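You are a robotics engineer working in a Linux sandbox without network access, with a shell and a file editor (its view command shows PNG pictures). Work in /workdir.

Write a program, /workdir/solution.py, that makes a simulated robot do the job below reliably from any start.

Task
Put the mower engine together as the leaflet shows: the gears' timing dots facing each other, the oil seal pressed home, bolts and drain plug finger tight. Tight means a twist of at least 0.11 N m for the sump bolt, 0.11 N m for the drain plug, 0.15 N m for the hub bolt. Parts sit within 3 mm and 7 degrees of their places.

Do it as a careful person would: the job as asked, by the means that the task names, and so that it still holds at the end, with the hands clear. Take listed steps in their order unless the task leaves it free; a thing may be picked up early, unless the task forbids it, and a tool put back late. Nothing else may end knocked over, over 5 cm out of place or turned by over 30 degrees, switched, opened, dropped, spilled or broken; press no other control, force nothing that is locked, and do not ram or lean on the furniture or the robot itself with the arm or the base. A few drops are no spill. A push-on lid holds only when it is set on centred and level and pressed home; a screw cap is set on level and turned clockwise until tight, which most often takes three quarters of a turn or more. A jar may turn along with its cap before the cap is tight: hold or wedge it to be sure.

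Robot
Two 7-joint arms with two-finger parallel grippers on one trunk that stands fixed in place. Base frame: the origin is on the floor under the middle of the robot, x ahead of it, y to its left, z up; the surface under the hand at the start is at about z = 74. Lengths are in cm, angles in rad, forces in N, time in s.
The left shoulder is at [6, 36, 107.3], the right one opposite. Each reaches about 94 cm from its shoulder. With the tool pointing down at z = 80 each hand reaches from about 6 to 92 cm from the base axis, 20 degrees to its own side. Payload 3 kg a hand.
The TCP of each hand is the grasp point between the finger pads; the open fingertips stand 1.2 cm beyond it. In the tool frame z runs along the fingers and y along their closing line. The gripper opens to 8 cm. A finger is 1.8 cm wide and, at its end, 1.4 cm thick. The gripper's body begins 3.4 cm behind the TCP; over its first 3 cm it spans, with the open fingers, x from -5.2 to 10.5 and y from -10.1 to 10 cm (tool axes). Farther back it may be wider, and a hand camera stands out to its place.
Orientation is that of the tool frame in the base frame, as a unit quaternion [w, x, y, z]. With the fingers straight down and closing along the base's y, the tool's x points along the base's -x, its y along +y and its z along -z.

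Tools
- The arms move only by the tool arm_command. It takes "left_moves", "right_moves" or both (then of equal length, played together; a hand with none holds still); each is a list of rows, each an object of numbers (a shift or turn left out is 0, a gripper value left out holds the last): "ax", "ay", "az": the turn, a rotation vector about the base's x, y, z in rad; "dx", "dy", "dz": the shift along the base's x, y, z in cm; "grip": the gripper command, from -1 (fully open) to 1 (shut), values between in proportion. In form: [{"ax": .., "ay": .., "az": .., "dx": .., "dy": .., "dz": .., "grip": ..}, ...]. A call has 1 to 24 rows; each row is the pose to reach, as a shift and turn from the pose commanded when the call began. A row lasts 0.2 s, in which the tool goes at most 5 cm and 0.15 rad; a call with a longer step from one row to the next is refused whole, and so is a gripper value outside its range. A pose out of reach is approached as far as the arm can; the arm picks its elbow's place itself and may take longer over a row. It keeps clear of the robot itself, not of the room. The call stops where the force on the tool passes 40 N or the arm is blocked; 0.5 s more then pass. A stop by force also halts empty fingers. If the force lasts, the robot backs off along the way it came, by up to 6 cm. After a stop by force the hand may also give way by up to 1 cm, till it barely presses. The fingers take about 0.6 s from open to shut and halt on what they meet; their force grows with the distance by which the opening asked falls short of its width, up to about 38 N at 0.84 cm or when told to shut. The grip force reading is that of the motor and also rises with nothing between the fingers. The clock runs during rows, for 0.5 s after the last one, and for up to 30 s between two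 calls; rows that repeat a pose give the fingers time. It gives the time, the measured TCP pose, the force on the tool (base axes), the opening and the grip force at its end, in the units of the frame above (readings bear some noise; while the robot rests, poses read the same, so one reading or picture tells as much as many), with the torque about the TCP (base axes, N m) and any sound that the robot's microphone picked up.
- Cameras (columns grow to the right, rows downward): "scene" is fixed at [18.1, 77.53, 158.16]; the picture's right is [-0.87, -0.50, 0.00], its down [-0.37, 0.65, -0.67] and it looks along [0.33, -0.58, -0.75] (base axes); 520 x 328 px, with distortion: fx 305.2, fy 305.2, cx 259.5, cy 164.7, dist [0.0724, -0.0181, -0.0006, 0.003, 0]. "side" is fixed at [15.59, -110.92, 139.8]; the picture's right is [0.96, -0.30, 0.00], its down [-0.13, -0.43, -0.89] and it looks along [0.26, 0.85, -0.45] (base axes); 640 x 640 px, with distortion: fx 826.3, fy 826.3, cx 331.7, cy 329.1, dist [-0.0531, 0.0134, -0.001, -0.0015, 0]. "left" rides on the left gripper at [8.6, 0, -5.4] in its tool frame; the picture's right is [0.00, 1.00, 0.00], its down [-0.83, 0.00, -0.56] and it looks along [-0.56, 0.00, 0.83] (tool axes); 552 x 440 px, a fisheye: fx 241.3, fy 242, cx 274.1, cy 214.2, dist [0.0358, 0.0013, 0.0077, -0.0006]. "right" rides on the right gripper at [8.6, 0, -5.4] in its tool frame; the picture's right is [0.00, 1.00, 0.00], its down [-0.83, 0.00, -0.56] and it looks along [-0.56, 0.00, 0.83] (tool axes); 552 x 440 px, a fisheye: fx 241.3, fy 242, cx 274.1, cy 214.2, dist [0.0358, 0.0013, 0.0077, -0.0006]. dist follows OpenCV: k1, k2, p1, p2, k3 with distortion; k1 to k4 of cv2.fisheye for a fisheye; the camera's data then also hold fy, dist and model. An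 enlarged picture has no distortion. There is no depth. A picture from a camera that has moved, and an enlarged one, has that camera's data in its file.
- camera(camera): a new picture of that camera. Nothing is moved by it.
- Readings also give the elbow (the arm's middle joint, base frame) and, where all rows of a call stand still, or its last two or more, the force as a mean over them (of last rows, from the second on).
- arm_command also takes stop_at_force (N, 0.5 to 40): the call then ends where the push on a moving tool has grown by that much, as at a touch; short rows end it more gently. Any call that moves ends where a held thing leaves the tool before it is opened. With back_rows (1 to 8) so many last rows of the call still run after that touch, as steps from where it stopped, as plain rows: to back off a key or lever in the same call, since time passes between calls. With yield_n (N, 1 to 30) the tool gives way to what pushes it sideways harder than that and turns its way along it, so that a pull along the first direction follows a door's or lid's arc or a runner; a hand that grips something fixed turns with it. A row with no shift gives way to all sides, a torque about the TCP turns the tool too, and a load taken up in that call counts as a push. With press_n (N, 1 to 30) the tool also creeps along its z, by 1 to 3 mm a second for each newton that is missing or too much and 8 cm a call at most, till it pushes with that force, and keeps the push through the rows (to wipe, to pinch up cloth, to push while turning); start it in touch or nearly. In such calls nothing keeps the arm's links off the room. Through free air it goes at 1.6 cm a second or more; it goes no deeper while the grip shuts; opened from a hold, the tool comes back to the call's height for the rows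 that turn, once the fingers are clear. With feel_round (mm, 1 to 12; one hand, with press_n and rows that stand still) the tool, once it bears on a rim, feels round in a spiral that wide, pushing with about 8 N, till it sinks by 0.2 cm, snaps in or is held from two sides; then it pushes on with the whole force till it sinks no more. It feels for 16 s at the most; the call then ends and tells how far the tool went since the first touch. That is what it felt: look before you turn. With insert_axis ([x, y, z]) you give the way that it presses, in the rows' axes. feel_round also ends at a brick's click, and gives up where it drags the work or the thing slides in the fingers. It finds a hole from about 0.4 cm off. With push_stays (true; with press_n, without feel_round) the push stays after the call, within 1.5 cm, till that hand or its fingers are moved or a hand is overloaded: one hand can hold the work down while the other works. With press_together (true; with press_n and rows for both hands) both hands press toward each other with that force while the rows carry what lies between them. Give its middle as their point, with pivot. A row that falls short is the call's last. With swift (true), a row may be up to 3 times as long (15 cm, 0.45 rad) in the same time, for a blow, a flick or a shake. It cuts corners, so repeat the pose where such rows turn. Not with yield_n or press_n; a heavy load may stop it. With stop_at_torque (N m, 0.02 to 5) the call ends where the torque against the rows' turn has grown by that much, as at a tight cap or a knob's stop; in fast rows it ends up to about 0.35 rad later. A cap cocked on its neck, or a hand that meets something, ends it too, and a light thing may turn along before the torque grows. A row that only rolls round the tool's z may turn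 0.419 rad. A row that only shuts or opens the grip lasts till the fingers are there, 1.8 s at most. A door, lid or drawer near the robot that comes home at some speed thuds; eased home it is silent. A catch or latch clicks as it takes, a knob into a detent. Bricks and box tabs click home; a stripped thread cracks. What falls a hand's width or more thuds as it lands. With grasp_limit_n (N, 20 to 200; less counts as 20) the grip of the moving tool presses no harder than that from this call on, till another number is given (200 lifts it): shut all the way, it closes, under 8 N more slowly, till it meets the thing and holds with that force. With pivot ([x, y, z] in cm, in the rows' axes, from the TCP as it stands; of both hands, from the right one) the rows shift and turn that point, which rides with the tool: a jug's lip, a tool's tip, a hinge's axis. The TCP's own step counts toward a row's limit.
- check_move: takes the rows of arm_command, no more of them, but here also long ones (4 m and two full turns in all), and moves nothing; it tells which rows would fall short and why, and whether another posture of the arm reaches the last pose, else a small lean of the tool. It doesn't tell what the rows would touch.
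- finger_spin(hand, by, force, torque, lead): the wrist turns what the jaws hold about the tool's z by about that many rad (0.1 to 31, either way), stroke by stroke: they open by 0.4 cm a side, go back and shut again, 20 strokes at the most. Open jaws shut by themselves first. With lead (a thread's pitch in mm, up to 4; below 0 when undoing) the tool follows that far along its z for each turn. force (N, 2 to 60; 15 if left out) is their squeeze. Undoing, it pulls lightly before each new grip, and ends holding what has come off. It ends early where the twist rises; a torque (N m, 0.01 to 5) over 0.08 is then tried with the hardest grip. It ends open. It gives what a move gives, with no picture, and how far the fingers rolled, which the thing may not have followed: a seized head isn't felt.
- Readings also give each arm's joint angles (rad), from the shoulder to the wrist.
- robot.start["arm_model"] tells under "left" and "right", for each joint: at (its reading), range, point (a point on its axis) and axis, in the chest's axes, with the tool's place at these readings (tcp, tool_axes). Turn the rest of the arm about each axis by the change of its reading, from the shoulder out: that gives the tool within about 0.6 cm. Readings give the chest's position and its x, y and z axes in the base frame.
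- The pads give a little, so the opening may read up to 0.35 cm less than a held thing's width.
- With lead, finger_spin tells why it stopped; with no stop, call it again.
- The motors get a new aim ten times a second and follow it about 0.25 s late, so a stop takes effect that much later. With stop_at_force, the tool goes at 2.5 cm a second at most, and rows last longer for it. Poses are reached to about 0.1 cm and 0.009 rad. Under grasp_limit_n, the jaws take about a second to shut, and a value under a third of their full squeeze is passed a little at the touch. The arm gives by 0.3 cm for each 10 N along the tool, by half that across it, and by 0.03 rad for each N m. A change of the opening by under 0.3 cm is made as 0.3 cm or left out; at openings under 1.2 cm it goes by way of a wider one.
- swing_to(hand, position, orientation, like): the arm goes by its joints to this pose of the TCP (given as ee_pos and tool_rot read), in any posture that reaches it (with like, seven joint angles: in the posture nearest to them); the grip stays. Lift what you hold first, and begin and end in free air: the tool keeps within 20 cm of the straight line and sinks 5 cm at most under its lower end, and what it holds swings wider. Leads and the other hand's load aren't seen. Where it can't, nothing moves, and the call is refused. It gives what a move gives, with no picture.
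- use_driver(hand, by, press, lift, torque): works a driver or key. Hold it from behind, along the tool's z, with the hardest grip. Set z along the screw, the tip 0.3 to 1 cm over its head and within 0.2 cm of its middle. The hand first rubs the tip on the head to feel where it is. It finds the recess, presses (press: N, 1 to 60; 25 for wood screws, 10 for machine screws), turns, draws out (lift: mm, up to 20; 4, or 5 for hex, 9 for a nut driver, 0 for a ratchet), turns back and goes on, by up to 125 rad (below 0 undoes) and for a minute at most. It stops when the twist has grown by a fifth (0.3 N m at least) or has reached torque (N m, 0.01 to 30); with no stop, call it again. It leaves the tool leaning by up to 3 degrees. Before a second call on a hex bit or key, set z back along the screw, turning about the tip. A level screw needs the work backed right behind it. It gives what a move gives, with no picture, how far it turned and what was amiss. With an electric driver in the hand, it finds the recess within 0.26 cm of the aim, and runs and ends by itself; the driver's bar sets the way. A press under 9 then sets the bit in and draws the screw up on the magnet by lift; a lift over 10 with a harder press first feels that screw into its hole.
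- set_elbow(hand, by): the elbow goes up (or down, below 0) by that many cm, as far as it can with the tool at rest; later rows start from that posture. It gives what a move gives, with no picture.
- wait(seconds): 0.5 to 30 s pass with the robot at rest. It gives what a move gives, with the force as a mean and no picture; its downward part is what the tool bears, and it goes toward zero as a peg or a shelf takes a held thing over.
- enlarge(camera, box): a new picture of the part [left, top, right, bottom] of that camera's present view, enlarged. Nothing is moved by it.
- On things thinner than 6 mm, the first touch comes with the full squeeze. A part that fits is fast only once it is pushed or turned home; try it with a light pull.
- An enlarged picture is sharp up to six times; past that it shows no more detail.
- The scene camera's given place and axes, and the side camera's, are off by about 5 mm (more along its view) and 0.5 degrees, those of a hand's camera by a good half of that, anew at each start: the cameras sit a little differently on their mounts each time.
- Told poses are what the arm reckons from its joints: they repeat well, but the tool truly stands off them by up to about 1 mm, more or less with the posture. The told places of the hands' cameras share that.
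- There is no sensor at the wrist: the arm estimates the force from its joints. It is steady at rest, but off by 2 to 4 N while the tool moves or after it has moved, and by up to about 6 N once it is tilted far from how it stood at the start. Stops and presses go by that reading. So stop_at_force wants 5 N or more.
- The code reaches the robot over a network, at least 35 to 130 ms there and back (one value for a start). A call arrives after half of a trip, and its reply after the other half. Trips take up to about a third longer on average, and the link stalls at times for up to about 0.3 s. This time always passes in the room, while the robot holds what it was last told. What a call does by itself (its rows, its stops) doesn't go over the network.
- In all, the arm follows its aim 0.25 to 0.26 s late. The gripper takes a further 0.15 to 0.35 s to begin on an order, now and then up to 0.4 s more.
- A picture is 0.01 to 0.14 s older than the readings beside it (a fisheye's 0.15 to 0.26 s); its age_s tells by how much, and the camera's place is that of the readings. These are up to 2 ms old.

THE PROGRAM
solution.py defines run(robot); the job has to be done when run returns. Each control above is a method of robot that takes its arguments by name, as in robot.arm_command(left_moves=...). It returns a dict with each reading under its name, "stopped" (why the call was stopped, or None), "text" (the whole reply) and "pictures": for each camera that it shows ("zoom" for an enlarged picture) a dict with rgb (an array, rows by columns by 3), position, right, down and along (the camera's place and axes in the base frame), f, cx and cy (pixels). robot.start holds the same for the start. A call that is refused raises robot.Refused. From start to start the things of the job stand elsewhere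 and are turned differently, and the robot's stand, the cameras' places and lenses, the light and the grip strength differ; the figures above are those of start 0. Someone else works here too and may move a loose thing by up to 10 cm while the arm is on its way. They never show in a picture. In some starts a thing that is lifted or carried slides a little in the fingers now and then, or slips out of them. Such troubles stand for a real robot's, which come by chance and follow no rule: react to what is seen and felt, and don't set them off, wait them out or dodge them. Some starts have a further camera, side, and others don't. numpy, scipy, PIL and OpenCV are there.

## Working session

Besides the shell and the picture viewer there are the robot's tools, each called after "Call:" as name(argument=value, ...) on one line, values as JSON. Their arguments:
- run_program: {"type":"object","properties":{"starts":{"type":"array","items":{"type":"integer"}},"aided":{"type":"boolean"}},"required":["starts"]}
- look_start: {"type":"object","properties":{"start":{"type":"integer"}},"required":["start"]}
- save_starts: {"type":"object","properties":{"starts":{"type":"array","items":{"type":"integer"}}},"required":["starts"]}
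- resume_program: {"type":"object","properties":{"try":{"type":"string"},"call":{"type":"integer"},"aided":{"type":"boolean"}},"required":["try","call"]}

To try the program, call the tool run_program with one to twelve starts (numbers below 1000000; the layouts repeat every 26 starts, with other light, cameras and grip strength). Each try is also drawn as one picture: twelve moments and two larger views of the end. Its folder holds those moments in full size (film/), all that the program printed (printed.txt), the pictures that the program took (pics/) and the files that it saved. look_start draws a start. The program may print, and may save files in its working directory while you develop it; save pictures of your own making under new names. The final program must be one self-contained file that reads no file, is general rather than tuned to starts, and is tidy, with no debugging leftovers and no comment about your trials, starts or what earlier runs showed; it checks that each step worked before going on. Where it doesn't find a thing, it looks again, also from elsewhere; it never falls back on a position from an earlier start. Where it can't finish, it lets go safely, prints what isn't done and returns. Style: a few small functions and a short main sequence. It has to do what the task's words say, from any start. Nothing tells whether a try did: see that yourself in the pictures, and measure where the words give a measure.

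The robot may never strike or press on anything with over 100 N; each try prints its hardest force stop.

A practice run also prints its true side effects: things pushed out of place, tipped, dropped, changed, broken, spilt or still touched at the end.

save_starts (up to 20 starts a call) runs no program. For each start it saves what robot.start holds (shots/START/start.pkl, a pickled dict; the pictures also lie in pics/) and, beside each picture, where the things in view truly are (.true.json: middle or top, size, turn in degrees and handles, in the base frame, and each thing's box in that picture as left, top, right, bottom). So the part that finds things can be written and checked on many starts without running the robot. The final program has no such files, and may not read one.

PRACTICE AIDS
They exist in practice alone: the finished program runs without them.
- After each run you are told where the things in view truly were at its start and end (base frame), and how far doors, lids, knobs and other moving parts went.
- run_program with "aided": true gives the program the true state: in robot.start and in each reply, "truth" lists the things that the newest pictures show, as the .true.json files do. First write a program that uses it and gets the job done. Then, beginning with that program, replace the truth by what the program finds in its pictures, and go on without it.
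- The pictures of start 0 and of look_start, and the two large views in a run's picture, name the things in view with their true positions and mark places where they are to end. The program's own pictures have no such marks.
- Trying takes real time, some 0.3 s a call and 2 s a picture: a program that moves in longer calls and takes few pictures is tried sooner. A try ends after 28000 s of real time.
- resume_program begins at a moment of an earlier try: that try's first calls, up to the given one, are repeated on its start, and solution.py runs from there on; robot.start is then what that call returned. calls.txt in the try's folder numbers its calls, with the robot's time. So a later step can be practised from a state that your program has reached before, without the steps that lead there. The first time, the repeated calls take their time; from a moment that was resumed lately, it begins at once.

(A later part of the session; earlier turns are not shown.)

```bash
cd /workdir && cat src/i_steps.py src/z_main.py
```

```text
# ---------------------------------------------------------------------------------------- steps

Thread = collections.namedtuple('Thread', 'home pitch')
THREADS = {'sump bolt': Thread(6.99, .125), 'drain plug': Thread(10.385, .15), 'hub bolt': Thread(16.5, .15)}
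SEAL_SEAT, FIRM, ATTEMPTS = 13., .22, 7


def approach(scene, thing, plan):
    """Bring the open hand just above its grasp, looking on the way; returns whether the plan still holds."""
    hand, before, views = plan.hand, Thing(thing.kind, thing.frame), []
    fly(scene, hand, thing.frame @ plan.grasp, plan.fetch_joints)
    hand.grip(8)
    if not scene.just_seen:
        check_bench(scene, hand.look(ring(thing.place, 18)))
    for height, span in ((11, 1.2), (3.5, .3)):
        lower(scene, hand, raised(thing.frame @ plan.grasp, height))
        views.append(hand.look(thing.corners(span + .4)))
        if shows(scene, thing, views[-1]) is None:
            continue
        if locate(scene, thing, views, span) < .4 or (shows(scene, thing, views[-1]) or 0) < .3:
            raise Trouble(f'the {thing.kind} is not where it was')
        if thing.kind in DOTS:
            read_dot(scene, thing, views)
        crowd = hand_crowding(scene.blocks(thing), (thing.frame @ plan.grasp)[None], plan.opening)[0]
        if norm(rotation_between(before.frame, thing.frame)) > .3 or norm(thing.middle - before.middle) > 1.5:
            return False
        if crowd == np.inf and norm(thing.corners(0) - before.corners(0), axis=1).max() > .15:
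            return False
    return True


def pick(scene, thing, plan):
    """Grip a thing from just above."""
    hand, scene.just_seen = plan.hand, False
    hand.grip(plan.opening)
    if hand.creep(thing.frame @ plan.grasp, stride=.5) > .25:
        raise Trouble(f'the fingers did not get down round the {thing.kind}')
    hand.grip(0, grasp_limit_n=20 if thing.kind in SOFT else 200)
    if hand.opening < .15 or plan.width and not plan.width - .45 < hand.opening < plan.width + .35:
        hand.grip(plan.opening)
        raise Trouble(f'the fingers missed the {thing.kind}')
    scene.things.remove(thing)
    hand.load, hand.grasp, hand.origin = thing, inv(thing.frame) @ hand.tool, (thing.frame, hand.reading('joint angles'))


def let_go(scene, hand, frame, opening):
    """Open the fingers and lift them clear of the thing, which should come to rest at frame."""
    hand.load.frame = frame
    scene.things.append(hand.load)
    hand.load = None
    hand.grip(opening)
    hand.move(raised(hand.tool, 2.5), stride=.5)


def set_down(scene, hand, frame, joints):
    thing, tool = hand.load, frame @ hand.grasp
    ferry(scene, hand, raised(tool, 2), joints)
    with contextlib.suppress(Trouble):
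        lower(scene, hand, raised(tool, 2), last=3)
        hand.creep(raised(tool, .08), stride=.3)
    let_go(scene, hand, frame, hand.opening + 1.5)
    hand.move(raised(hand.tool, 7), grip=8)
    views = [hand.look(thing.corners(3))]
    locate(scene, thing, views, 2, math.pi if thing.lying else .3)
    locate(scene, thing, views, .4)


def make_way(scene, things, seat):
    """Shift one of the things to a handier place, or else a neighbour that is in the way of it."""
    def hinders(other, thing):
        scene.things.remove(other)
        freed = scene.holds(thing)
        scene.things.append(other)
        return freed and not scene.holds(thing)

    neighbours = sorted(((other, thing) for thing in things for other in scene.loose() if other is not thing),
                        key=lambda pair: norm(pair[0].middle - pair[1].middle) - pair[0].model.radius)
    for thing in itertools.chain(things, (other for other, thing in neighbours[:4] if hinders(other, thing))):
        if plan := scene.plan_shift(thing, seat if thing in things else scene.seats(thing.kind)[0]):
            if approach(scene, thing, plan):
                pick(scene, thing, plan)
                set_down(scene, plan.hand, plan.seat, plan.seat_joints)
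            return
    raise Trouble(f'no hand gets at the {things[0].kind}')


def fetch(scene, kind):
    """Take the handiest part of a kind; returns the plan for it."""
    for _ in range(10):
        things, seats = scene.loose(kind), scene.seats(kind)
        if not things:
            raise Trouble(f'the {kind} is not in sight')
        options = [(plan, thing) for thing in things for seat in seats if (plan := scene.plan(thing, seat))]
        if options:
            plan, thing = min(options, key=lambda option: option[0].cost)
            if approach(scene, thing, plan):
                pick(scene, thing, plan)
                return plan
        else:
            make_way(scene, things, seats[0])
    raise Trouble(f'the {kind} does not keep still')


def insert(scene, plan):
    """Carry the held thing over its seat, line it up and lower it in."""
    hand, thing, fit = plan.hand, plan.hand.load, FITS[plan.hand.load.kind]
    depth = max(0, scene.level + fit.mouth - plan.seat[2, 3])
    goal = plan.seat @ hand.grasp
    ferry(scene, hand, raised(goal, depth + .8), plan.seat_joints)
    for nudge in .12 * np.array([0 * X, 0 * X, X, -X, Y, -Y]):
        lower(scene, hand, raised(goal, depth + .8), last=2)
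        regard(scene, hand)
        mouth = (*plan.seat[:2, 3], scene.level + min(fit.mouth, 11))
        seat = turned(plan.seat, rotation_between(plan.seat, thing.frame)[2] * (fit.spins in (6, 24)) * Z, plan.seat[:3, 3])
        goal = shifted(seat, sight_case(scene, hand, mouth)[0] + nudge) @ hand.grasp
        hand.move(raised(goal, depth + .4), stride=.5)
        left = hand.creep(goal, 10, .25)
        if thing.kind == 'dowel' and left > .15:
            hand.press(25)
            hand.press(2, 5)
            left = hand.tool[2, 3] - goal[2, 3]
        if left < max(.15, min(.5, depth - .5)) and norm((hand.tool - goal)[:2, 3]) < .25:
            return
    raise Trouble(f'the {thing.kind} does not go in')


def gauge(scene, hand, thing, most=1.5):
    """Look how high a thing sits on the engine, up to most above its frame; returns its frame and the share that fits."""
    offset, views = sight_case(scene, hand, thing.middle + thing.model.height / 4 * Z)
    views = [view.reddened() if thing.kind in SOFT else view for view in views[int(thing.model.radius < 3):]]
    screens, expected = scene.screens(thing), shifted(thing.frame, offset)
    shifts = grid(*[(-.08, 0, .08)] * 2, np.arange(-.8 if thing.kind in THREADED else -.2, most, .1))
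    frame = likeliest(thing.model, views, thing.rolls(expected), shifts, .1, screens, .01)
    frame, share = refine(thing.model, views, frame, (.05, .05, .2, 0, 0, .1 * (not thing.round)), .15, screens)
    return raised(pose(thing.place, frame[:3, :3]), frame[2, 3] - expected[2, 3]), share


def excess(scene, hand, thing, most=1.5, allowed=math.inf):
    """How far above its frame a thing sits, which is noted; bad news is checked from another side."""
    frame, share = gauge(scene, hand, thing, most)
    if share < .35 or frame[2, 3] - thing.place[2] > allowed:
        frame, share = max((frame, share - .1), gauge(scene, peek(scene, thing), thing, most), key=lambda fit: fit[1])
    if share < .35:
        raise Trouble(f'the {thing.kind} is not seen in its place')
    above, thing.frame = frame[2, 3] - thing.place[2], frame
    return above


def push(scene, thing, opening):
    """Press on a thing from above with the fingertips; a seal harder and harder, till it snaps in."""
    hand, tool, joints = scene.plan_upright(thing.place + (thing.model.height + 1.2) * Z, opening + .3)
    fly(scene, hand, tool, joints)
    lower(scene, hand, raised(tool, 3.5), opening + 2)
    tool, snaps = shifted(tool, sight_case(scene, hand, thing.place)[0]), hand.snaps
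    hand.grip(opening)
    hand.creep(raised(tool, -1.6), 10, .25)
    hand.press(15)
    for extra in (0, .25, .5)[:1 + 2 * (thing.kind == 'seal')]:
        if hand.snaps == snaps:
            hand.press(30)
            hand.send(np.outer([.25, .5, .75, 1, 1, 1], [0, 0, -extra, 0, 0, 0]))
    hand.press(2, 5)
    hand.move(raised(hand.tool, 5), stride=.7)
    hand.grip(6)
    return hand, hand.snaps > snaps


def inspect(scene, hand, thing, most):
    """See that a thing sits in the seat that its frame gives, and the right way round."""
    kind, seat = thing.kind, thing.frame
    allowed = .6 if kind == 'seal' or kind in THREADED else .25
    above = excess(scene, hand, thing, most, .8 if kind == 'dowel' else allowed)
    if kind == 'dowel' and above > .05:
        above += excess(scene, push(scene, thing, 0)[0], thing, allowed=allowed - above)
    if above > allowed:
        raise Trouble(f'the {kind} sits {above:.1f} cm too high')
    if kind in DOTS:
        over_dot = carry(seat, 3 * np.array(DOTS[kind].place))
        seen = (read_dot(scene, thing, [hand.look(thing.corners(.5))])
                or read_dot(scene, thing, [vantage(scene, scene.hands, over_dot, thing.corners(1), (0, 15), 27)]))
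        if not seen or abs(rotation_between(seat, thing.frame)[2]) > .09:
            raise Trouble(f'the dot on the {kind} does not face the other gear')
    thing.frame, thing.seated = thing.frame if kind in THREADED else seat, True


def install(scene, kind):
    """Put one part of a kind in its place, unless it is there already."""
    for thing, seat in itertools.product(scene.loose(kind), scene.seats(kind)):
        if norm(thing.place - seat[:3, 3]) < .5:
            found, thing.frame = thing.frame, seat
            with contextlib.suppress(Trouble):
                return inspect(scene, peek(scene, thing), thing, 1.5)
            thing.frame = found
    plan = fetch(scene, kind)
    thing, seat = plan.hand.load, min(scene.seats(kind), key=lambda seat: norm((seat - plan.seat)[:3, 3]))
    insert(scene, plan)
    seat = raised(seat, scene.level + SEAL_SEAT - seat[2, 3]) if kind == 'seal' else seat
    let_go(scene, plan.hand, seat, FITS[kind].width + FITS[kind].play)
    inspect(scene, plan.hand, thing, plan.seat[2, 3] - seat[2, 3] + 1.5)


def press_seal(scene, seal):
    if not push(scene, seal, 2.65)[1]:
        raise Trouble('the seal does not snap in')


def tighten(scene, bolt):
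    """Run a bolt in by its head, stroke by stroke, till it is down and withstands a firm twist."""
    fit, thread = FITS[bolt.kind], THREADS[bolt.kind]
    home, opening = scene.level + thread.home, fit.width + 1
    hand, tool, joints, sweep = scene.plan_turning(bolt.place + fit.tips * Z, opening + .1)
    fly(scene, hand, tool, joints)
    lower(scene, hand, raised(tool, 2.5), opening + .2)
    tool = shifted(tool, sight_case(scene, hand, bolt.place + 3 * Z)[0])
    hand.creep(tool, stride=.5)
    grasp, sink = inv(pose(bolt.place)) @ tool, thread.pitch * sweep / (2 * math.pi)
    for stroke in range(1, int((bolt.place[2] - home + .5) * 1.6 / sink)):
        left = hand.stroke(pose(bolt.place) @ grasp, opening, sweep, FIRM)
        firm = any(hand.twist(opening, .17) > FIRM for _ in range(int(left / .17)))
        bolt.frame = raised(bolt.frame, max(home - bolt.place[2], -sink))
        if firm or stroke % 8 == 0:
            hand.grip(opening + .2)
            hand.move(raised(hand.tool, 2), stride=.7)
            frame, share = gauge(scene, hand, bolt, .8)
            bolt.frame = raised(frame, max(0, home - frame[2, 3])) if share > .35 else bolt.frame
            if firm and bolt.place[2] < home + .3:
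                return
            hand.creep(raised(hand.tool, (pose(bolt.place) @ grasp)[2, 3] - hand.tool[2, 3]), stride=.5)
    raise Trouble(f'the {bolt.kind} does not get tight')


def withdraw(scene):
    """Put back whatever is held, and lift the hands clear."""
    for hand in scene.hands:
        if hand.load and hand.opening > .15:
            set_down(scene, hand, *hand.origin)
        elif hand.load:
            let_go(scene, hand, hand.origin[0], hand.opening)
        elif hand.reading('grasp_force') > 8:
            hand.grip(hand.opening + 1.2)
        rise(scene, hand)


def persist(step, scene, *arguments):
    """Do a step; after trouble, look over the bench afresh and try again."""
    for scene.setbacks in range(ATTEMPTS):
        try:
            if scene.setbacks:
                withdraw(scene)
            if scene.setbacks and scene.bare is not None:
                take_stock(scene)
            return step(scene, *arguments)
        except Trouble as trouble:
            print(f'Trouble: {trouble}.')
            reason = trouble
    raise reason


# ----------------------------------------------------------------------------------------- main

def set_up(scene):
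    """Find the engine, correct the cameras by it and find the parts."""
    scene.place_engine(find_case(scene))
    bench, views = calibrate(scene)
    scene.place_engine(bench)
    take_stock(scene, views)


def assemble(scene, kind):
    scene.task = kind
    while scene.seats(kind):
        persist(install, scene, kind)
    for seat in FITS[kind].seats if kind in THREADED or kind == 'seal' else ():
        thing = min((thing for thing in scene.things if thing.kind == kind),
                    key=lambda thing: norm(thing.place - carry(scene.bench, seat)))
        persist(tighten if kind in THREADED else press_seal, scene, thing)


def run(robot):
    readings = dict(robot.start)
    scene, to_do = Scene([Hand(robot, name, readings) for name in ('left', 'right')]), list(FITS)
    try:
        persist(set_up, scene)
        while to_do:
            assemble(scene, to_do[0])
            to_do.pop(0)
        print('Done: the engine is together.')
    except Trouble as trouble:
        print(f'Not done: {", ".join(to_do)} ({trouble}).')
    with contextlib.suppress(Trouble):
        withdraw(scene)
```

```bash
cd /workdir && cat src/d_arms.py src/e_planning.py
```

```text
# ----------------------------------------------------------------------------------------- arms

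DOWN = pose(axes=np.diag([-1., 1., -1.]))
CAMERA_PLACE = (8.6, 0, -5.4)


class Trouble(Exception):
    """A step went wrong; the text says how."""


class Arm:
    """The kinematics of one arm, for many postures at once."""

    def __init__(self, start, name):
        model, chest = start['arm_model'][name], pose(start['chest position'], np.array(start['chest axes']).T)
        self.zero, self.range = np.array(model['at']), np.array(model['range'])
        self.points, self.axes = carry(chest, model['point']), unit(np.array(model['axis']) @ chest[:3, :3].T)
        self.tool = chest @ pose(model['tcp'], np.array(model['tool_axes']).T)
        self.shoulder = self.points[0]

    def forward(self, joints):
        frames = np.tile(np.eye(4), (len(joints), 1, 1))
        points, axes = np.zeros((2, len(joints), 7, 3))
        for k in range(7):
            axes[:, k] = frames[:, :3, :3] @ self.axes[k]
            points[:, k] = frames[:, :3, :3] @ self.points[k] + frames[:, :3, 3]
            frames[:, :3, 3] -= points[:, k]
            frames[:, :3] = turn(axes[:, k] * (joints[:, k] - self.zero[k])[:, None]) @ frames[:, :3]
            frames[:, :3, 3] += points[:, k]
        return frames @ self.tool, points, axes

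    def solve(self, goals, joints, rounds=30):
        """Postures for the goals from the given ones, and their strain (inf where none is found)."""
        low, high = (self.range + [.1, -.1]).T
        for step in range(rounds + 1):
            tools, points, axes = self.forward(joints)
            error = np.c_[(goals[:, :3, 3] - tools[:, :3, 3]) / 30,
                          Rotation.from_matrix(goals[:, :3, :3] @ tools[:, :3, :3].mT).as_rotvec()]
            pinch = np.maximum(0, low + .4 - joints) - np.maximum(0, joints - high + .4)
            if step == rounds:
                strain = 4 * (pinch ** 2).sum(1) + .3 * joints[:, 2] ** 2 + .1 * joints[:, 4] ** 2
                return joints, np.where((norm(error, axis=1) < .004) & (joints[:, 3] > .35), strain, np.inf)
            rates = np.concatenate([np.cross(axes, tools[:, None, :3, 3] - points) / 30, axes], 2).mT
            ease = (pinch - joints * [0, 0, .15, 0, .05, 0, 0]) * (step < rounds - 8)
            rest = error - (rates @ ease[..., None])[..., 0]
            change = ease + (rates.mT @ np.linalg.solve(rates @ rates.mT + 1e-3 * np.eye(6), rest[..., None]))[..., 0]
            joints = np.clip(joints + change / np.maximum(1, 2.5 * abs(change).max(1, keepdims=True)), low, high)

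    def postures(self, goals):
        """The easiest posture for each goal, and its strain."""
        seeds = np.tile([0, .3, 0, 1.7, 0, 1.2, 0], (3, len(goals), 1))
        seeds[..., 0] = np.arctan2(*(goals[:, 1::-1, 3] - self.shoulder[1::-1]).T) * self.axes[0, 2]
        seeds[..., 6] = np.array([-2.7, -.8, 1.1])[:, None]
        joints, strain = self.solve(np.tile(goals, (3, 1, 1)), seeds.reshape(-1, 7))
        best = strain.reshape(3, -1).argmin(0) * len(goals) + np.arange(len(goals))
        return joints[best], strain[best]

    def balls(self, joints):
        """Centres of balls of about 5.5 cm radius that fill the forearm and the wrist."""
        _, points, axes = self.forward(joints)
        elbow, wrist, across = points[:, 3], points[:, 4], axes[:, 5]
        return np.stack([wrist + share * (elbow - wrist) + side * across
                         for share in (0, .2, .4) for side in (-7, 0, 7)], 1)


class Hand:
    """One arm with its gripper and camera."""

    def __init__(self, robot, name, readings):
        self.robot, self.name, self.readings = robot, name, readings
        self.arm, self.mount = Arm(robot.start, name), np.zeros(6)
        self.lens = {key: value for key, value in robot.start['pictures'][name].items() if key != 'rgb'}
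        self.size = np.array(robot.start['pictures'][name]['rgb'].shape[1::-1])
        self.offset, told = np.zeros(3), View(self.lens, self.mount).told
        self.offset = told[:3, 3] - carry(self.tool, CAMERA_PLACE)
        self.camera, self.aim = inv(self.tool) @ told, self.tool
        self.load = self.grasp = self.origin = None
        self.snaps = 0

    def call(self, control, **arguments):
        try:
            reply = getattr(self.robot, control)(**arguments)
        except self.robot.Refused as refusal:
            raise Trouble(f'{control} was refused: {refusal}') from refusal
        self.readings.update(reply)
        self.snaps += 'snap' in reply['text'].partition('heard')[2]
        return reply

    def reading(self, name):
        return np.array(self.readings[f'{self.name}_{name}'])

    @property
    def tool(self):
        """The tool's pose, as the camera's told place has it."""
        axes = Rotation.from_quat(np.roll(self.reading('tool_rot'), -1)).as_matrix()
        return pose(self.reading('ee_pos') + self.offset, axes)

    @property
    def opening(self):
        return float(self.reading('opening'))

    def note_aim(self, aim, reply):
        """Keep track of the commanded pose; after a stop it is the measured one."""
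        near = norm((aim - self.tool)[:3, 3]) < .3 and norm(rotation_between(aim, self.tool)) < .03
        self.aim = aim if near and not reply['stopped'] else self.tool
        return not reply['stopped']

    def send(self, steps, grip=None, **options):
        """Play rows of shift and turn; returns whether nothing stopped them."""
        rows = [dict(zip(('dx', 'dy', 'dz', 'ax', 'ay', 'az'), map(float, step))) for step in steps]
        if grip is not None:
            for row, opening in zip(rows, np.broadcast_to(grip, len(rows))):
                row['grip'] = float(np.clip(1 - opening / 4, -1, 1))
        reply = self.call('arm_command', **{self.name + '_moves': rows}, **options)
        aim = shifted(turned(self.aim, steps[-1][3:], self.aim[:3, 3]), steps[-1][:3])
        return self.note_aim(self.tool if 'press_n' in options else aim, reply)

    def grip(self, opening, **options):
        self.send(np.zeros((2, 6)), opening, **options)

    def move(self, goal, guard=None, stride=3., **options):
        """Go straight to a pose; a guard stops at that force. Returns whether nothing stopped it."""
        way = np.r_[goal[:3, 3] - self.aim[:3, 3], rotation_between(self.aim, goal)]
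        count = math.ceil(max(norm(way[:3]) / stride, norm(way[3:]) / .12, 1))
        if guard:
            options['stop_at_force'] = guard
        for done in range(0, count, 22):
            shares = np.minimum(np.arange(1, min(22, count - done) + 3), min(22, count - done)) / count
            if not self.send(shares[:, None] * way, **options):
                return False
        return True

    def creep(self, goal, guard=10., stride=1.):
        """A guarded move that goes on as long as it gains ground. Returns the distance still to go."""
        left = math.inf
        for _ in range(6):
            free = self.move(goal, guard, stride)
            before, left = left, norm(goal[:3, 3] - self.tool[:3, 3])
            if free or left < .05 or left > before - .08:
                break
        return left

    def press(self, force, rows=12):
        """Push straight down, giving way to the sides; the push stays on afterwards."""
        self.send(np.zeros((rows, 6)), press_n=force, yield_n=2, insert_axis=[0, 0, -1])

    def stroke(self, start, opening, angle, torque):
        """Let go, roll back to the start pose, grip and roll clockwise; returns the angle that a torque stop left over."""
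        back = rotation_between(self.aim, start) @ self.aim[:3, 2]
        roll, rest = np.r_[0, 0, 0, self.aim[:3, 2]], np.r_[(start - self.aim)[:3, 3], rotation_between(self.aim, start)]
        rows = [0 * roll, *np.outer(np.linspace(0, back, math.ceil(abs(back) / .41) + 1)[1:], roll), rest, rest]
        if not self.send(rows, [opening] * (len(rows) - 1) + [0], grasp_limit_n=200):
            raise Trouble('the hand met something as it turned')
        rows = np.outer(np.linspace(0, angle, math.ceil(angle / .41) + 1)[1:], np.r_[0, 0, 0, self.aim[:3, 2]])
        self.send(rows, stop_at_torque=torque)
        return angle - rotation_between(start, self.aim) @ start[:3, 2]

    def twist(self, opening, angle):
        """Grip, roll a little clockwise, hold and let go; returns the torque that the thing withstood."""
        self.send(np.outer([0, 0, .5, 1, 1, 1], np.r_[0, 0, 0, angle * self.aim[:3, 2]]), 0)
        held = self.reading('ft_torque')
        self.grip(opening)
        return (self.reading('ft_torque') - held) @ self.aim[:3, 2]

    def swing(self, goal, joints):
        turn_to = np.roll(Rotation.from_matrix(goal[:3, :3]).as_quat(), 1)
        reply = self.call('swing_to', hand=self.name, position=(goal[:3, 3] - self.offset).tolist(),
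                          orientation=turn_to.tolist(), like=joints.tolist())
        return self.note_aim(goal, reply)

    def view_from(self, tool):
        """What the camera would see from a pose of the tool; it has no picture."""
        camera = tool @ self.camera
        axes = dict(zip(('right', 'down', 'along', 'position'), camera[:3].T))
        return View({**self.lens, **axes}, self.mount, [(Model(HAND_BODY + fingers(self.opening)), tool)])

    def framed(self, pixels):
        """Which pixels lie in the part of the picture that the hand leaves free."""
        return (pixels > 10).all(-1) & (pixels < (self.size[0] - 10, self.lens['cy'] + 70)).all(-1)

    def look(self, points=None):
        """An enlarged picture that takes in the points, or else the whole picture."""
        aim = self.view_from(self.tool)
        if points is None:
            picture = self.call('camera', camera=self.name)['pictures'][self.name]
        else:
            pixels = np.clip(aim.pixels(points), 20, (self.size[0] - 20, self.lens['cy'] + 135))
            half = np.clip(np.ptp(pixels, axis=0).max() / 2, 46, 170)
            middle = np.clip((pixels.min(0) + pixels.max(0)) / 2, half, self.size - half)
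            frame = np.r_[middle - half, middle + half].astype(int).tolist()
            picture = self.call('enlarge', camera=self.name, box=frame)['pictures']['zoom']
        drift = picture['position'] - carry(self.tool, CAMERA_PLACE)
        self.offset, self.aim = self.offset + drift, shifted(self.aim, drift / 2)
        return View(picture, self.mount, self.view_from(self.tool).screens)


# ------------------------------------------------------------------------------------- planning

BENCH_LEVEL, CRUISE = 74, 34
Fit = collections.namedtuple('Fit', 'seats mouth tips width drop spins play', defaults=(24, .8))
FITS = {  # where a part sits and first meets the engine; how it is gripped, and how far it may slide down by itself
    'crank gear': Fit([(0, 0, 7)], 18.15, 1.28, 3.1, 1.3, 1),
    'camshaft': Fit([(*CAM, 2.4)], 4.1, 6.2, 1.44, .3, 1),
    'strainer': Fit([(*STRAINER, 5.8)], 7.22, 1.9, 2, .3),
    'governor gear': Fit([(*GOVERNOR, 7)], 10, 1.3, 1.6, .6, 16),
    'washer': Fit([(0, 0, 9.2)], 18.15, .05, 3.8, 1),
    'spool': Fit([(*GOVERNOR, 9.05)], 10, .45, 1.3, .4),
    'dowel': Fit([(*at, 6.8) for at in DOWEL_HOLES], 8, 1.45, 1, .2),
    'gasket': Fit([(0, 0, 8)], 9.2, -.7, .87, .95, 1),
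    'cover': Fit([(0, 0, 8.12)], 16.6, 3.5, 4.36, .3, 1),
    'sump bolt': Fit([(*at, 7.72) for at in BOLT_HOLES], 11.1, 4.58, 1.25, 2.5, 24, 1.2),
    'drain plug': Fit([(*DRAIN, 11.2)], 11.6, 1.62, 1.7, .2, 6),
    'seal': Fit([(0, 0, 17.7)], 18.15, .36, .55, .3),
    'pulley': Fit([(0, 0, 13.9)], 18.15, .6, 4.8, 1),
    'hub': Fit([(0, 0, 15.7)], 18.15, 1.9, 5.2, .3),
    'hub bolt': Fit([(0, 0, 17.6)], 18.9, 2.76, 1.6, .6),
}
THREADED, SOFT = ('sump bolt', 'drain plug', 'hub bolt'), ('gasket', 'seal')
TILTS = (0, 15, -15, 30, -30, 40, -40, 50, -50, 58)
COVER_WEIGHT = (-1.6, 2.4, 0)
Grasps = collections.namedtuple('Grasps', 'tools cost width opening')
Plan = collections.namedtuple('Plan', 'cost hand grasp width opening fetch_joints seat seat_joints')


class Thing:
    """A part, a fixture or an unknown obstacle, and where it is."""

    def __init__(self, kind, frame, model=None):
        self.kind, self.frame, self.model = kind, frame, model or MODELS[kind]
        self.seated = False

    @property
    def place(self):
        return self.frame[:3, 3]

    @property
    def middle(self):
        return carry(self.frame, self.model.height / 2 * Z)

    @property
    def lying(self):
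        return tilt_of(self.frame) > .6

    @property
    def round(self):
        return FITS[self.kind].spins == 24 and self.kind not in THREADED

    def rolls(self, frame):
        """The frame with each turn that a hexagon head may have."""
        return frame @ spins(60)[range(-5, 5) if self.kind in THREADED else [0]]

    def blocks(self):
        """Upright prisms from the floor up that cover the thing."""
        lean = math.sin(tilt_of(self.frame))
        for prism in self.model.prisms:
            ends = carry(self.frame, [(x, y, z) for x, y, _ in prism.circles for z in (prism.low, prism.high)])
            radii = np.repeat(prism.circles[:, 2], 2) + .1 * isinstance(prism, Gear)
            circles = np.c_[ends[:, :2], radii][::1 if lean > .1 else 2]
            yield Prism(circles, 0, (ends[:, 2] + lean * radii).max(), None if lean > .1 else prism.wall)

    def corners(self, margin):
        """Points round the thing, to aim a picture at."""
        middles = carry(self.frame, [(x, y, z) for prism in self.model.prisms for x, y, _ in prism.circles
                                     for z in (prism.low, prism.high)])
        radii = np.array([r for prism in self.model.prisms for r in prism.circles[:, 2] for _ in range(2)])
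        ways = np.r_[np.eye(3), -np.eye(3)] @ self.frame[:3, :3].T
        reach = radii[:, None] * [1, 1, 0, 1, 1, 0] + margin
        return (middles[:, None] + reach[..., None] * ways).reshape(-1, 3)


@functools.cache
def hand_skin(opening):
    """Points on the hand, each with the room that it needs."""
    pads = Model(fingers(opening)).skin(.35)
    return np.r_[np.c_[pads, np.where(pads[:, 2] > -1, .03, .12)], np.c_[BODY_SKIN, np.full(len(BODY_SKIN), .3)]]


def sides(blocks, points, reach):
    """For each block near the points: the block, which points, and their level distance from it."""
    low, high = points.min(0) - reach, points.max(0) + reach
    for block in blocks:
        if block.high > low[2] and (abs(np.clip(block.middle, low[:2], high[:2]) - block.middle) < block.radius).all():
            near = np.flatnonzero(points[:, 2] < block.high + reach)
            near = near[(abs(points[near, :2] - block.middle) < block.radius + reach).all(1)]
            side = block.beside(points[near])
            yield block, near, np.maximum(side, -side - block.wall) if block.wall else side


def crowding(blocks, points, room):
    """A cost for each set of points: it grows as they near the blocks, and is inf where one lacks its room."""
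< truncated lines 293-303 >
...hand in each pose; a few of its points weed out most poses first."""
    skin, costs = hand_skin(opening), np.zeros(len(tools))
    for points in (skin[::23], skin):
        free = np.isfinite(costs)
        costs[free] = crowding(blocks, spread(tools[free], points), points[:, 3]) if free.any() else 0
    return costs


def lift_needed(blocks, points, room):
    """How far each set of points has to rise for every point to have its room above the blocks."""
    count, size = points.shape[:2]
    points, lift = points.reshape(-1, 3), np.zeros(count)
    for block, near, side in sides(blocks, points, room.max()):
        need = room[near % size]
        np.maximum.at(lift, near // size, (side < need) * (block.high + need - points[near, 2]))
    return lift


def spread(tools, points):
    return points[:, :3] @ tools[:, :3, :3].mT + tools[:, None, :3, 3]


def raised(frames, lifts):
    frames = frames.copy()
    frames[..., 2, 3] += lifts
    return frames


def spins(count):
    return np.array([flat(0, 0, 0, k * 2 * math.pi / count) for k in range(count)])


def upright_grasp(tips, tilt):
    """The tool over the z axis, leaning about its closing line, with its lowest corner at a height."""
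    low, aside = 1.2 * math.cos(tilt) + .9 * abs(math.sin(tilt)), 1.2 * abs(math.sin(tilt)) - .9 * math.cos(tilt)
    return pose((math.copysign(max(aside, 0), tilt), 0, tips + low), turn(tilt * Y)) @ DOWN


def band_grips(model):
    """Frames on the band of a soft ring, away from any ears, with their y axis across it."""
    rim, out = next(model.prisms[0].outlines(.8))
    middles = rim - out * model.prisms[0].wall / 2
    free = np.all([np.ones(len(rim)), *(ear.beside(middles) > .9 for ear in model.prisms[1:])], 0)
    return np.array([flat(*at, heading(way) + side * math.pi / 2)
                     for at, way in zip(middles[free], out[free]) for side in (-1, 1)])


def standing_grasps(thing):
    fit, soft = FITS[thing.kind], thing.kind in SOFT
    sides = band_grips(thing.model) if soft else spins(12)[1::2] if thing.kind in THREADED else spins(24)
    for tilt in np.radians(TILTS[3 * soft:]):
        tools = sides @ upright_grasp(fit.tips, tilt)
        sag = .6 * abs(tools[:, :3, 1] @ np.cross(COVER_WEIGHT, Z)) * (thing.kind == 'cover')
        yield Grasps(tools, 2 * abs(tilt) + sag, fit.width, fit.width + .9)


def lying_grasps(thing, floor):
    """Grasps of a bolt, by its shank or its head, that leave its tip free."""
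    shank, flange = thing.model.prisms[1:3]
    local = inv(flat(*thing.place[:2], floor + .08, heading(thing.frame[:3, 2]))) @ thing.frame
    crest, face = carry(local, (0, 0, flange.low))[0] - flange.radius * local[2, 2], carry(local, (0, 0, flange.high))
    for lean in np.radians([50, 40, 30, 15, 0]):
        grasps = upright_grasp(0, lean) @ spins(2)
        corner = carry(grasps[0], (-.9, 0, 1.2))[0]
        if shank.high > 4:
            x = crest - .2 - corner - (2 * flange.radius - .2) * math.tan(lean)
            yield Grasps(inv(local) @ flat(x, 0) @ grasps, 2 * abs(lean - .4), 2 * shank.radius, 2 * shank.radius + .9)
        if lean:
            x, z = face[0] + .1 + 1.8 * math.cos(lean) - corner, max(0, face[2] - 1.8 * math.sin(lean))
            width = FITS[thing.kind].width
            yield Grasps(inv(local) @ flat(x, 0, z) @ grasps, 1.5 + 2 * abs(lean - .6), width, width + .9)


def pinched(tools, points, margin):
    """Which of the points lie between the pads, grown by a margin, and their span along the closing line."""
    x, y, z = np.moveaxis(spread(inv(tools), points), -1, 0)
    between = (abs(x) < .9 + margin) & (z < 1.2 + margin)
    return between, np.where(between, y, 9).min(1), np.where(between, y, -9).max(1)


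def rough_grasps(thing, floor, chance, count=1200):
    """Random grasps across and along a thing, however it rests; they are good enough to shift it."""
    along, skew, lean, roll, offset, lift = chance.uniform(-1, 1, (6, count, 1))
    side, length, lying = np.arange(count)[:, None] % 6, thing.model.height, thing.lying
    yaw, endwise = math.pi * (side + skew), (side < 2) & lying
    skew, roll = lying * np.where(endwise, .15, .8) * skew ** 3, lying * np.where(endwise, .15, .45) * roll ** 3
    yaw = heading(thing.frame[:3, 2]) + skew + math.pi * (side + endwise / 2) if lying else yaw
    tools = np.tile(np.eye(4), (count, 1, 1))
    tools[:, :3, :3] = axes = turn(yaw * Z) @ turn(roll * X) @ turn(.95 * lean * Y) @ DOWN[:3, :3]
    tools[:, :3, 3] = carry(thing.frame, (.5 + .55 * along) * length * Z) + .9 * offset * axes[..., 0] - .6 * axes[..., 2]
    lowest = floor + .08 + abs(axes[:, 2]) @ (.9, 2.4, 1.2)
    tools[:, 2, 3] = np.maximum(lowest + lying * .5 * lift[:, 0] ** 4, tools[:, 2, 3] * (not lying))
    skin = carry(thing.frame, thing.model.skin(max(.25, thing.model.radius / 10)))
    (_, low, high), (_, firm_low, firm_high) = pinched(tools, skin, .12), pinched(tools, skin, -.12)
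    tools[:, :3, 3] += axes[..., 1] * ((low + high) / 2)[:, None]
    held = length * pinched(tools, carry(thing.frame, np.linspace(0, length, 50)[:, None] * Z), -.05)[0].mean(1)
    costs = (3 * abs(np.sin(2 * skew)) + abs(lean) + 3 * abs(roll) + abs(along) + endwise)[:, 0] + 1.5 / (held + .05)
    firm = (held > min(.25, length / 4)) & (firm_high - firm_low > high - low - .1 - .5 * abs(skew[:, 0]))
    firm &= (skin @ axes[..., 2].T).min(0) - (tools[:, :3, 3] * axes[..., 2]).sum(1) > -3.1
    openings = np.ceil((high - low + .45) / .25) * .25
    for opening in np.unique(openings[firm & (openings < 8)]):
        some = firm & (openings == opening)
        yield Grasps(inv(thing.frame) @ tools[some], costs[some], None, opening)


class Scene:
    """What is known of the bench, and the hands that work on it."""

    def __init__(self, hands):
        self.hands, self.things, self.level = hands, [], BENCH_LEVEL
        self.bench = self.case = self.bare = self.task = None
        self.just_seen, self.setbacks, self.chance = False, 0, np.random.default_rng(0)

    def place_engine(self, bench):
        self.bench, self.level, self.case = bench, bench[2, 3], Thing('case', bench, CASE)
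        self.things = [self.case, Thing('racks', bench, RACKS)]

    def loose(self, *kinds):
        return [thing for thing in self.things if thing.kind in (kinds or FITS) and not thing.seated]

    def seats(self, kind):
        """The seats for a kind of part that are still empty."""
        seats = [self.bench @ flat(*at) for at in FITS[kind].seats]
        return [seat for seat in seats if not any(
            thing.kind == kind and thing.seated and norm((thing.frame - seat)[:2, 3]) < 1 for thing in self.things)]

    def whim(self, size=None):
        """Random costs that grow with the setbacks, so that a failed way isn't just tried again."""
        return self.setbacks * self.chance.random(size)

    def blocks(self, but=None):
        top = box(-200, 200, -200, 200, 0, self.level)
        return [top, *(block for thing in self.things if thing is not but for block in thing.blocks())]

    def screens(self, but=None):
        return [(thing.model, thing.frame) for thing in self.things if thing is not but]

    def floor(self, point):
        """The height of what a loose thing at this point rests on."""
        return self.level + PLATE.high * (PLATE.beside(carry(inv(self.bench), point)) < .3)

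    def perch(self, hand, tools):
        """The poses at cruising height above these; far ones are drawn in a little."""
        tools, out = raised(tools, self.level + CRUISE - tools[..., 2, 3]), tools[..., :2, 3] - hand.arm.shoulder[:2]
        tools[..., :2, 3] -= unit(out) * np.clip(norm(out, axis=-1, keepdims=True) - 74, 0, 5)
        return tools

    def reach(self, hand, tools, costs, blocks):
        """Adds the arm's strain to the costs of tool poses; gives the postures at cruising height too."""
        costs, joints, open_ones = costs.copy(), np.zeros((len(tools), 7)), np.flatnonzero(np.isfinite(costs))
        if len(open_ones):
            tools = tools[open_ones]
            low, strain = hand.arm.postures(tools)
            halfway, between = hand.arm.solve(raised(tools, self.level + 14 - tools[:, 2, 3]), low, 12)
            joints[open_ones], above = hand.arm.solve(self.perch(hand, tools), halfway, 20)
            balls, other_shoulder = hand.arm.balls(low), disc(23, 0, 200, at=hand.arm.shoulder[:2] * (1, -1))
            crowd = crowding([other_shoulder, *blocks], balls, np.full(balls.shape[1], 6.))
            costs[open_ones] += strain + (between + above) / 2 + crowd
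        return costs, joints

    def releases(self, tools, fit, width, blocks):
        """The lowest tool poses above these that leave room for the fingers, shut and open; and their costs."""
        skin = np.r_[hand_skin(round(width - .1, 2)), hand_skin(fit.width + fit.play)]
        lifts = lift_needed(blocks, spread(tools, skin), skin[:, 3] + .1)
        tools = raised(tools, lifts)
        cost = np.where(lifts > fit.drop, np.inf, .3 * lifts)
        cost[lifts <= fit.drop] += hand_crowding(blocks, tools[lifts <= fit.drop], fit.width + fit.play)
        return tools, cost + 3 * np.maximum(0, -tools[:, 2, 0] - .3)

    def fetches(self, thing, anyhow=False):
        """For each hand and each set of grasps: what they cost, and the postures above them."""
        floor, others = self.floor(thing.middle), self.blocks(thing)
        blocks = others if thing.lying or anyhow else self.blocks()
        screens = [block for block in others if 0 < block.distance(thing.middle) < 9 and block.high > thing.middle[2] + 2]
        if anyhow and thing.model.radius < 5:
            families = rough_grasps(thing, floor, self.chance)
        else:
            families = lying_grasps(thing, floor) if thing.lying else standing_grasps(thing)
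        for grasps in families:
            tools = thing.frame @ grasps.tools
            crowd = grasps.cost + hand_crowding(blocks, tools, grasps.opening)
            eyes = spread(raised(tools, 3.5), np.array([CAMERA_PLACE]))[:, 0]
            crowd += 2 * np.any([block.hides(eyes, thing.middle) for block in screens], 0)
            crowd[crowd > np.sort(crowd)[:80][-1]] = np.inf
            for hand in self.hands:
                yield hand, grasps, *self.reach(hand, tools, crowd + self.whim() + self.whim(len(tools)), blocks)

    def plan(self, thing, seat):
        """The best way for one hand to bring a thing to a seat, or None."""
        fit, blocks, best = FITS[thing.kind], self.blocks(thing), Plan(np.inf, *[None] * 7)
        for hand, grasps, fetch, joints in self.fetches(thing):
            if fetch.min() < best.cost:
                count = len(fetch) if fit.spins == 1 else 2 if thing.lying else 1
                some = np.repeat([k for k in fetch.argsort()[:count] if fetch[k] < best.cost], fit.spins)
                tools = seat @ np.tile(spins(fit.spins), (len(some) // fit.spins, 1, 1)) @ grasps.tools[some]
                tools, cost = self.releases(tools, fit, grasps.width, blocks)
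                cost, end_joints = self.reach(hand, tools, cost + fetch[some], blocks)
                k = cost.argmin()
                if cost[k] < best.cost:
                    grasp = grasps.tools[some[k]]
                    best = Plan(cost[k], hand, grasp, *grasps[2:], joints[some[k]], tools[k] @ inv(grasp), end_joints[k])
        return best if best.hand else None

    def plan_upright(self, tips, opening, sweep=0):
        """The best hand, pose and posture with the fingertips at a point and room to turn clockwise by sweep."""
        tools, blocks = pose(tips + 1.2 * Z) @ spins(36) @ DOWN, self.blocks()
        crowd, options = hand_crowding(blocks, tools, opening), []
        windows = (np.arange(36)[:, None] - np.arange(-1, math.ceil(sweep / rad(10)) + 1)) % 36
        for hand in self.hands:
            costs, joints = self.reach(hand, tools, crowd, blocks)
            jumps = abs(np.diff(joints[windows], axis=1)).max((1, 2)) > .6
            costs = np.where(jumps, np.inf, costs[windows].max(1) + costs[windows].mean(1))
            k = costs.argmin()
            options.append((costs[k] + .3 * (abs(hand.tool[1, 3]) > 55), hand, tools[k], joints[k]))
        cost, *way = min(options, key=lambda option: option[0])
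        if cost == np.inf:
            raise Trouble('no hand gets there')
        return way

    def plan_turning(self, tips, opening):
        """As plan_upright, with the widest stroke that there is room for."""
        for sweep in np.radians([120, 100, 80, 60, 40]):
            with contextlib.suppress(Trouble):
                return *self.plan_upright(tips, opening, sweep - rad(10)), sweep
        raise Trouble('no hand has room to turn')

    def clearings(self, thing):
        """Spots of bare bench top, the roomiest and handiest first."""
        spots = self.bare
        room = np.min([block.beside(spots) + 4 * (block.high < self.level + 4) for block in self.blocks(thing)[1:]], 0)
        worth = 2 * np.minimum(room, thing.model.radius + 11) - .08 * norm(spots - thing.place, axis=1)
        worth -= .15 * abs(spots[:, 0] - 52) + .1 * abs(spots[:, 1])
        chosen = []
        for spot in spots[np.argsort(-worth)]:
            if len(chosen) < 5 and all(norm(spot - other) > 9 for other in chosen):
                chosen.append(spot)
        return chosen

    def holds(self, thing):
        """The best few ways to take hold of a thing anyhow; hard places get a longer search."""
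        options = []
        for patience in range(20):
            options += [(costs.min(), hand, grasps.tools[k], *grasps[2:], joints[k])
                        for hand, grasps, costs, joints in self.fetches(thing, True)
                        for k in [costs.argmin()] if costs[k] < np.inf]
            if thing.model.radius > 5 or any(option[0] < 3.5 + patience / 4 for option in options):
                break
        return sorted(options, key=lambda option: option[0])[:3]

    def plan_shift(self, thing, seat):
        """A way to set a thing down at a place from where it can be brought to its seat, or None."""
        start, blocks = thing.frame, self.blocks(thing)
        foot = pose((*thing.middle[:2], self.floor(thing.middle) if thing.lying else thing.place[2]))
        for cost, hand, grasp, width, opening, joints in self.holds(thing):
            for spot in self.clearings(thing):
                frames = pose(spot) @ spins(12) @ inv(foot) @ start
                costs, ends = self.reach(hand, frames @ grasp, hand_crowding(blocks, frames @ grasp, opening + .5), blocks)
                for k in np.argsort(costs + abs(ends - joints).max(1) / 4)[:min(3, np.isfinite(costs).sum())]:
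                    thing.frame = frames[k]
                    onward, thing.frame = self.plan(thing, seat), start
                    if onward:
                        return Plan(cost + onward.cost, hand, grasp, width, opening, joints, frames[k], ends[k])
        return None
```

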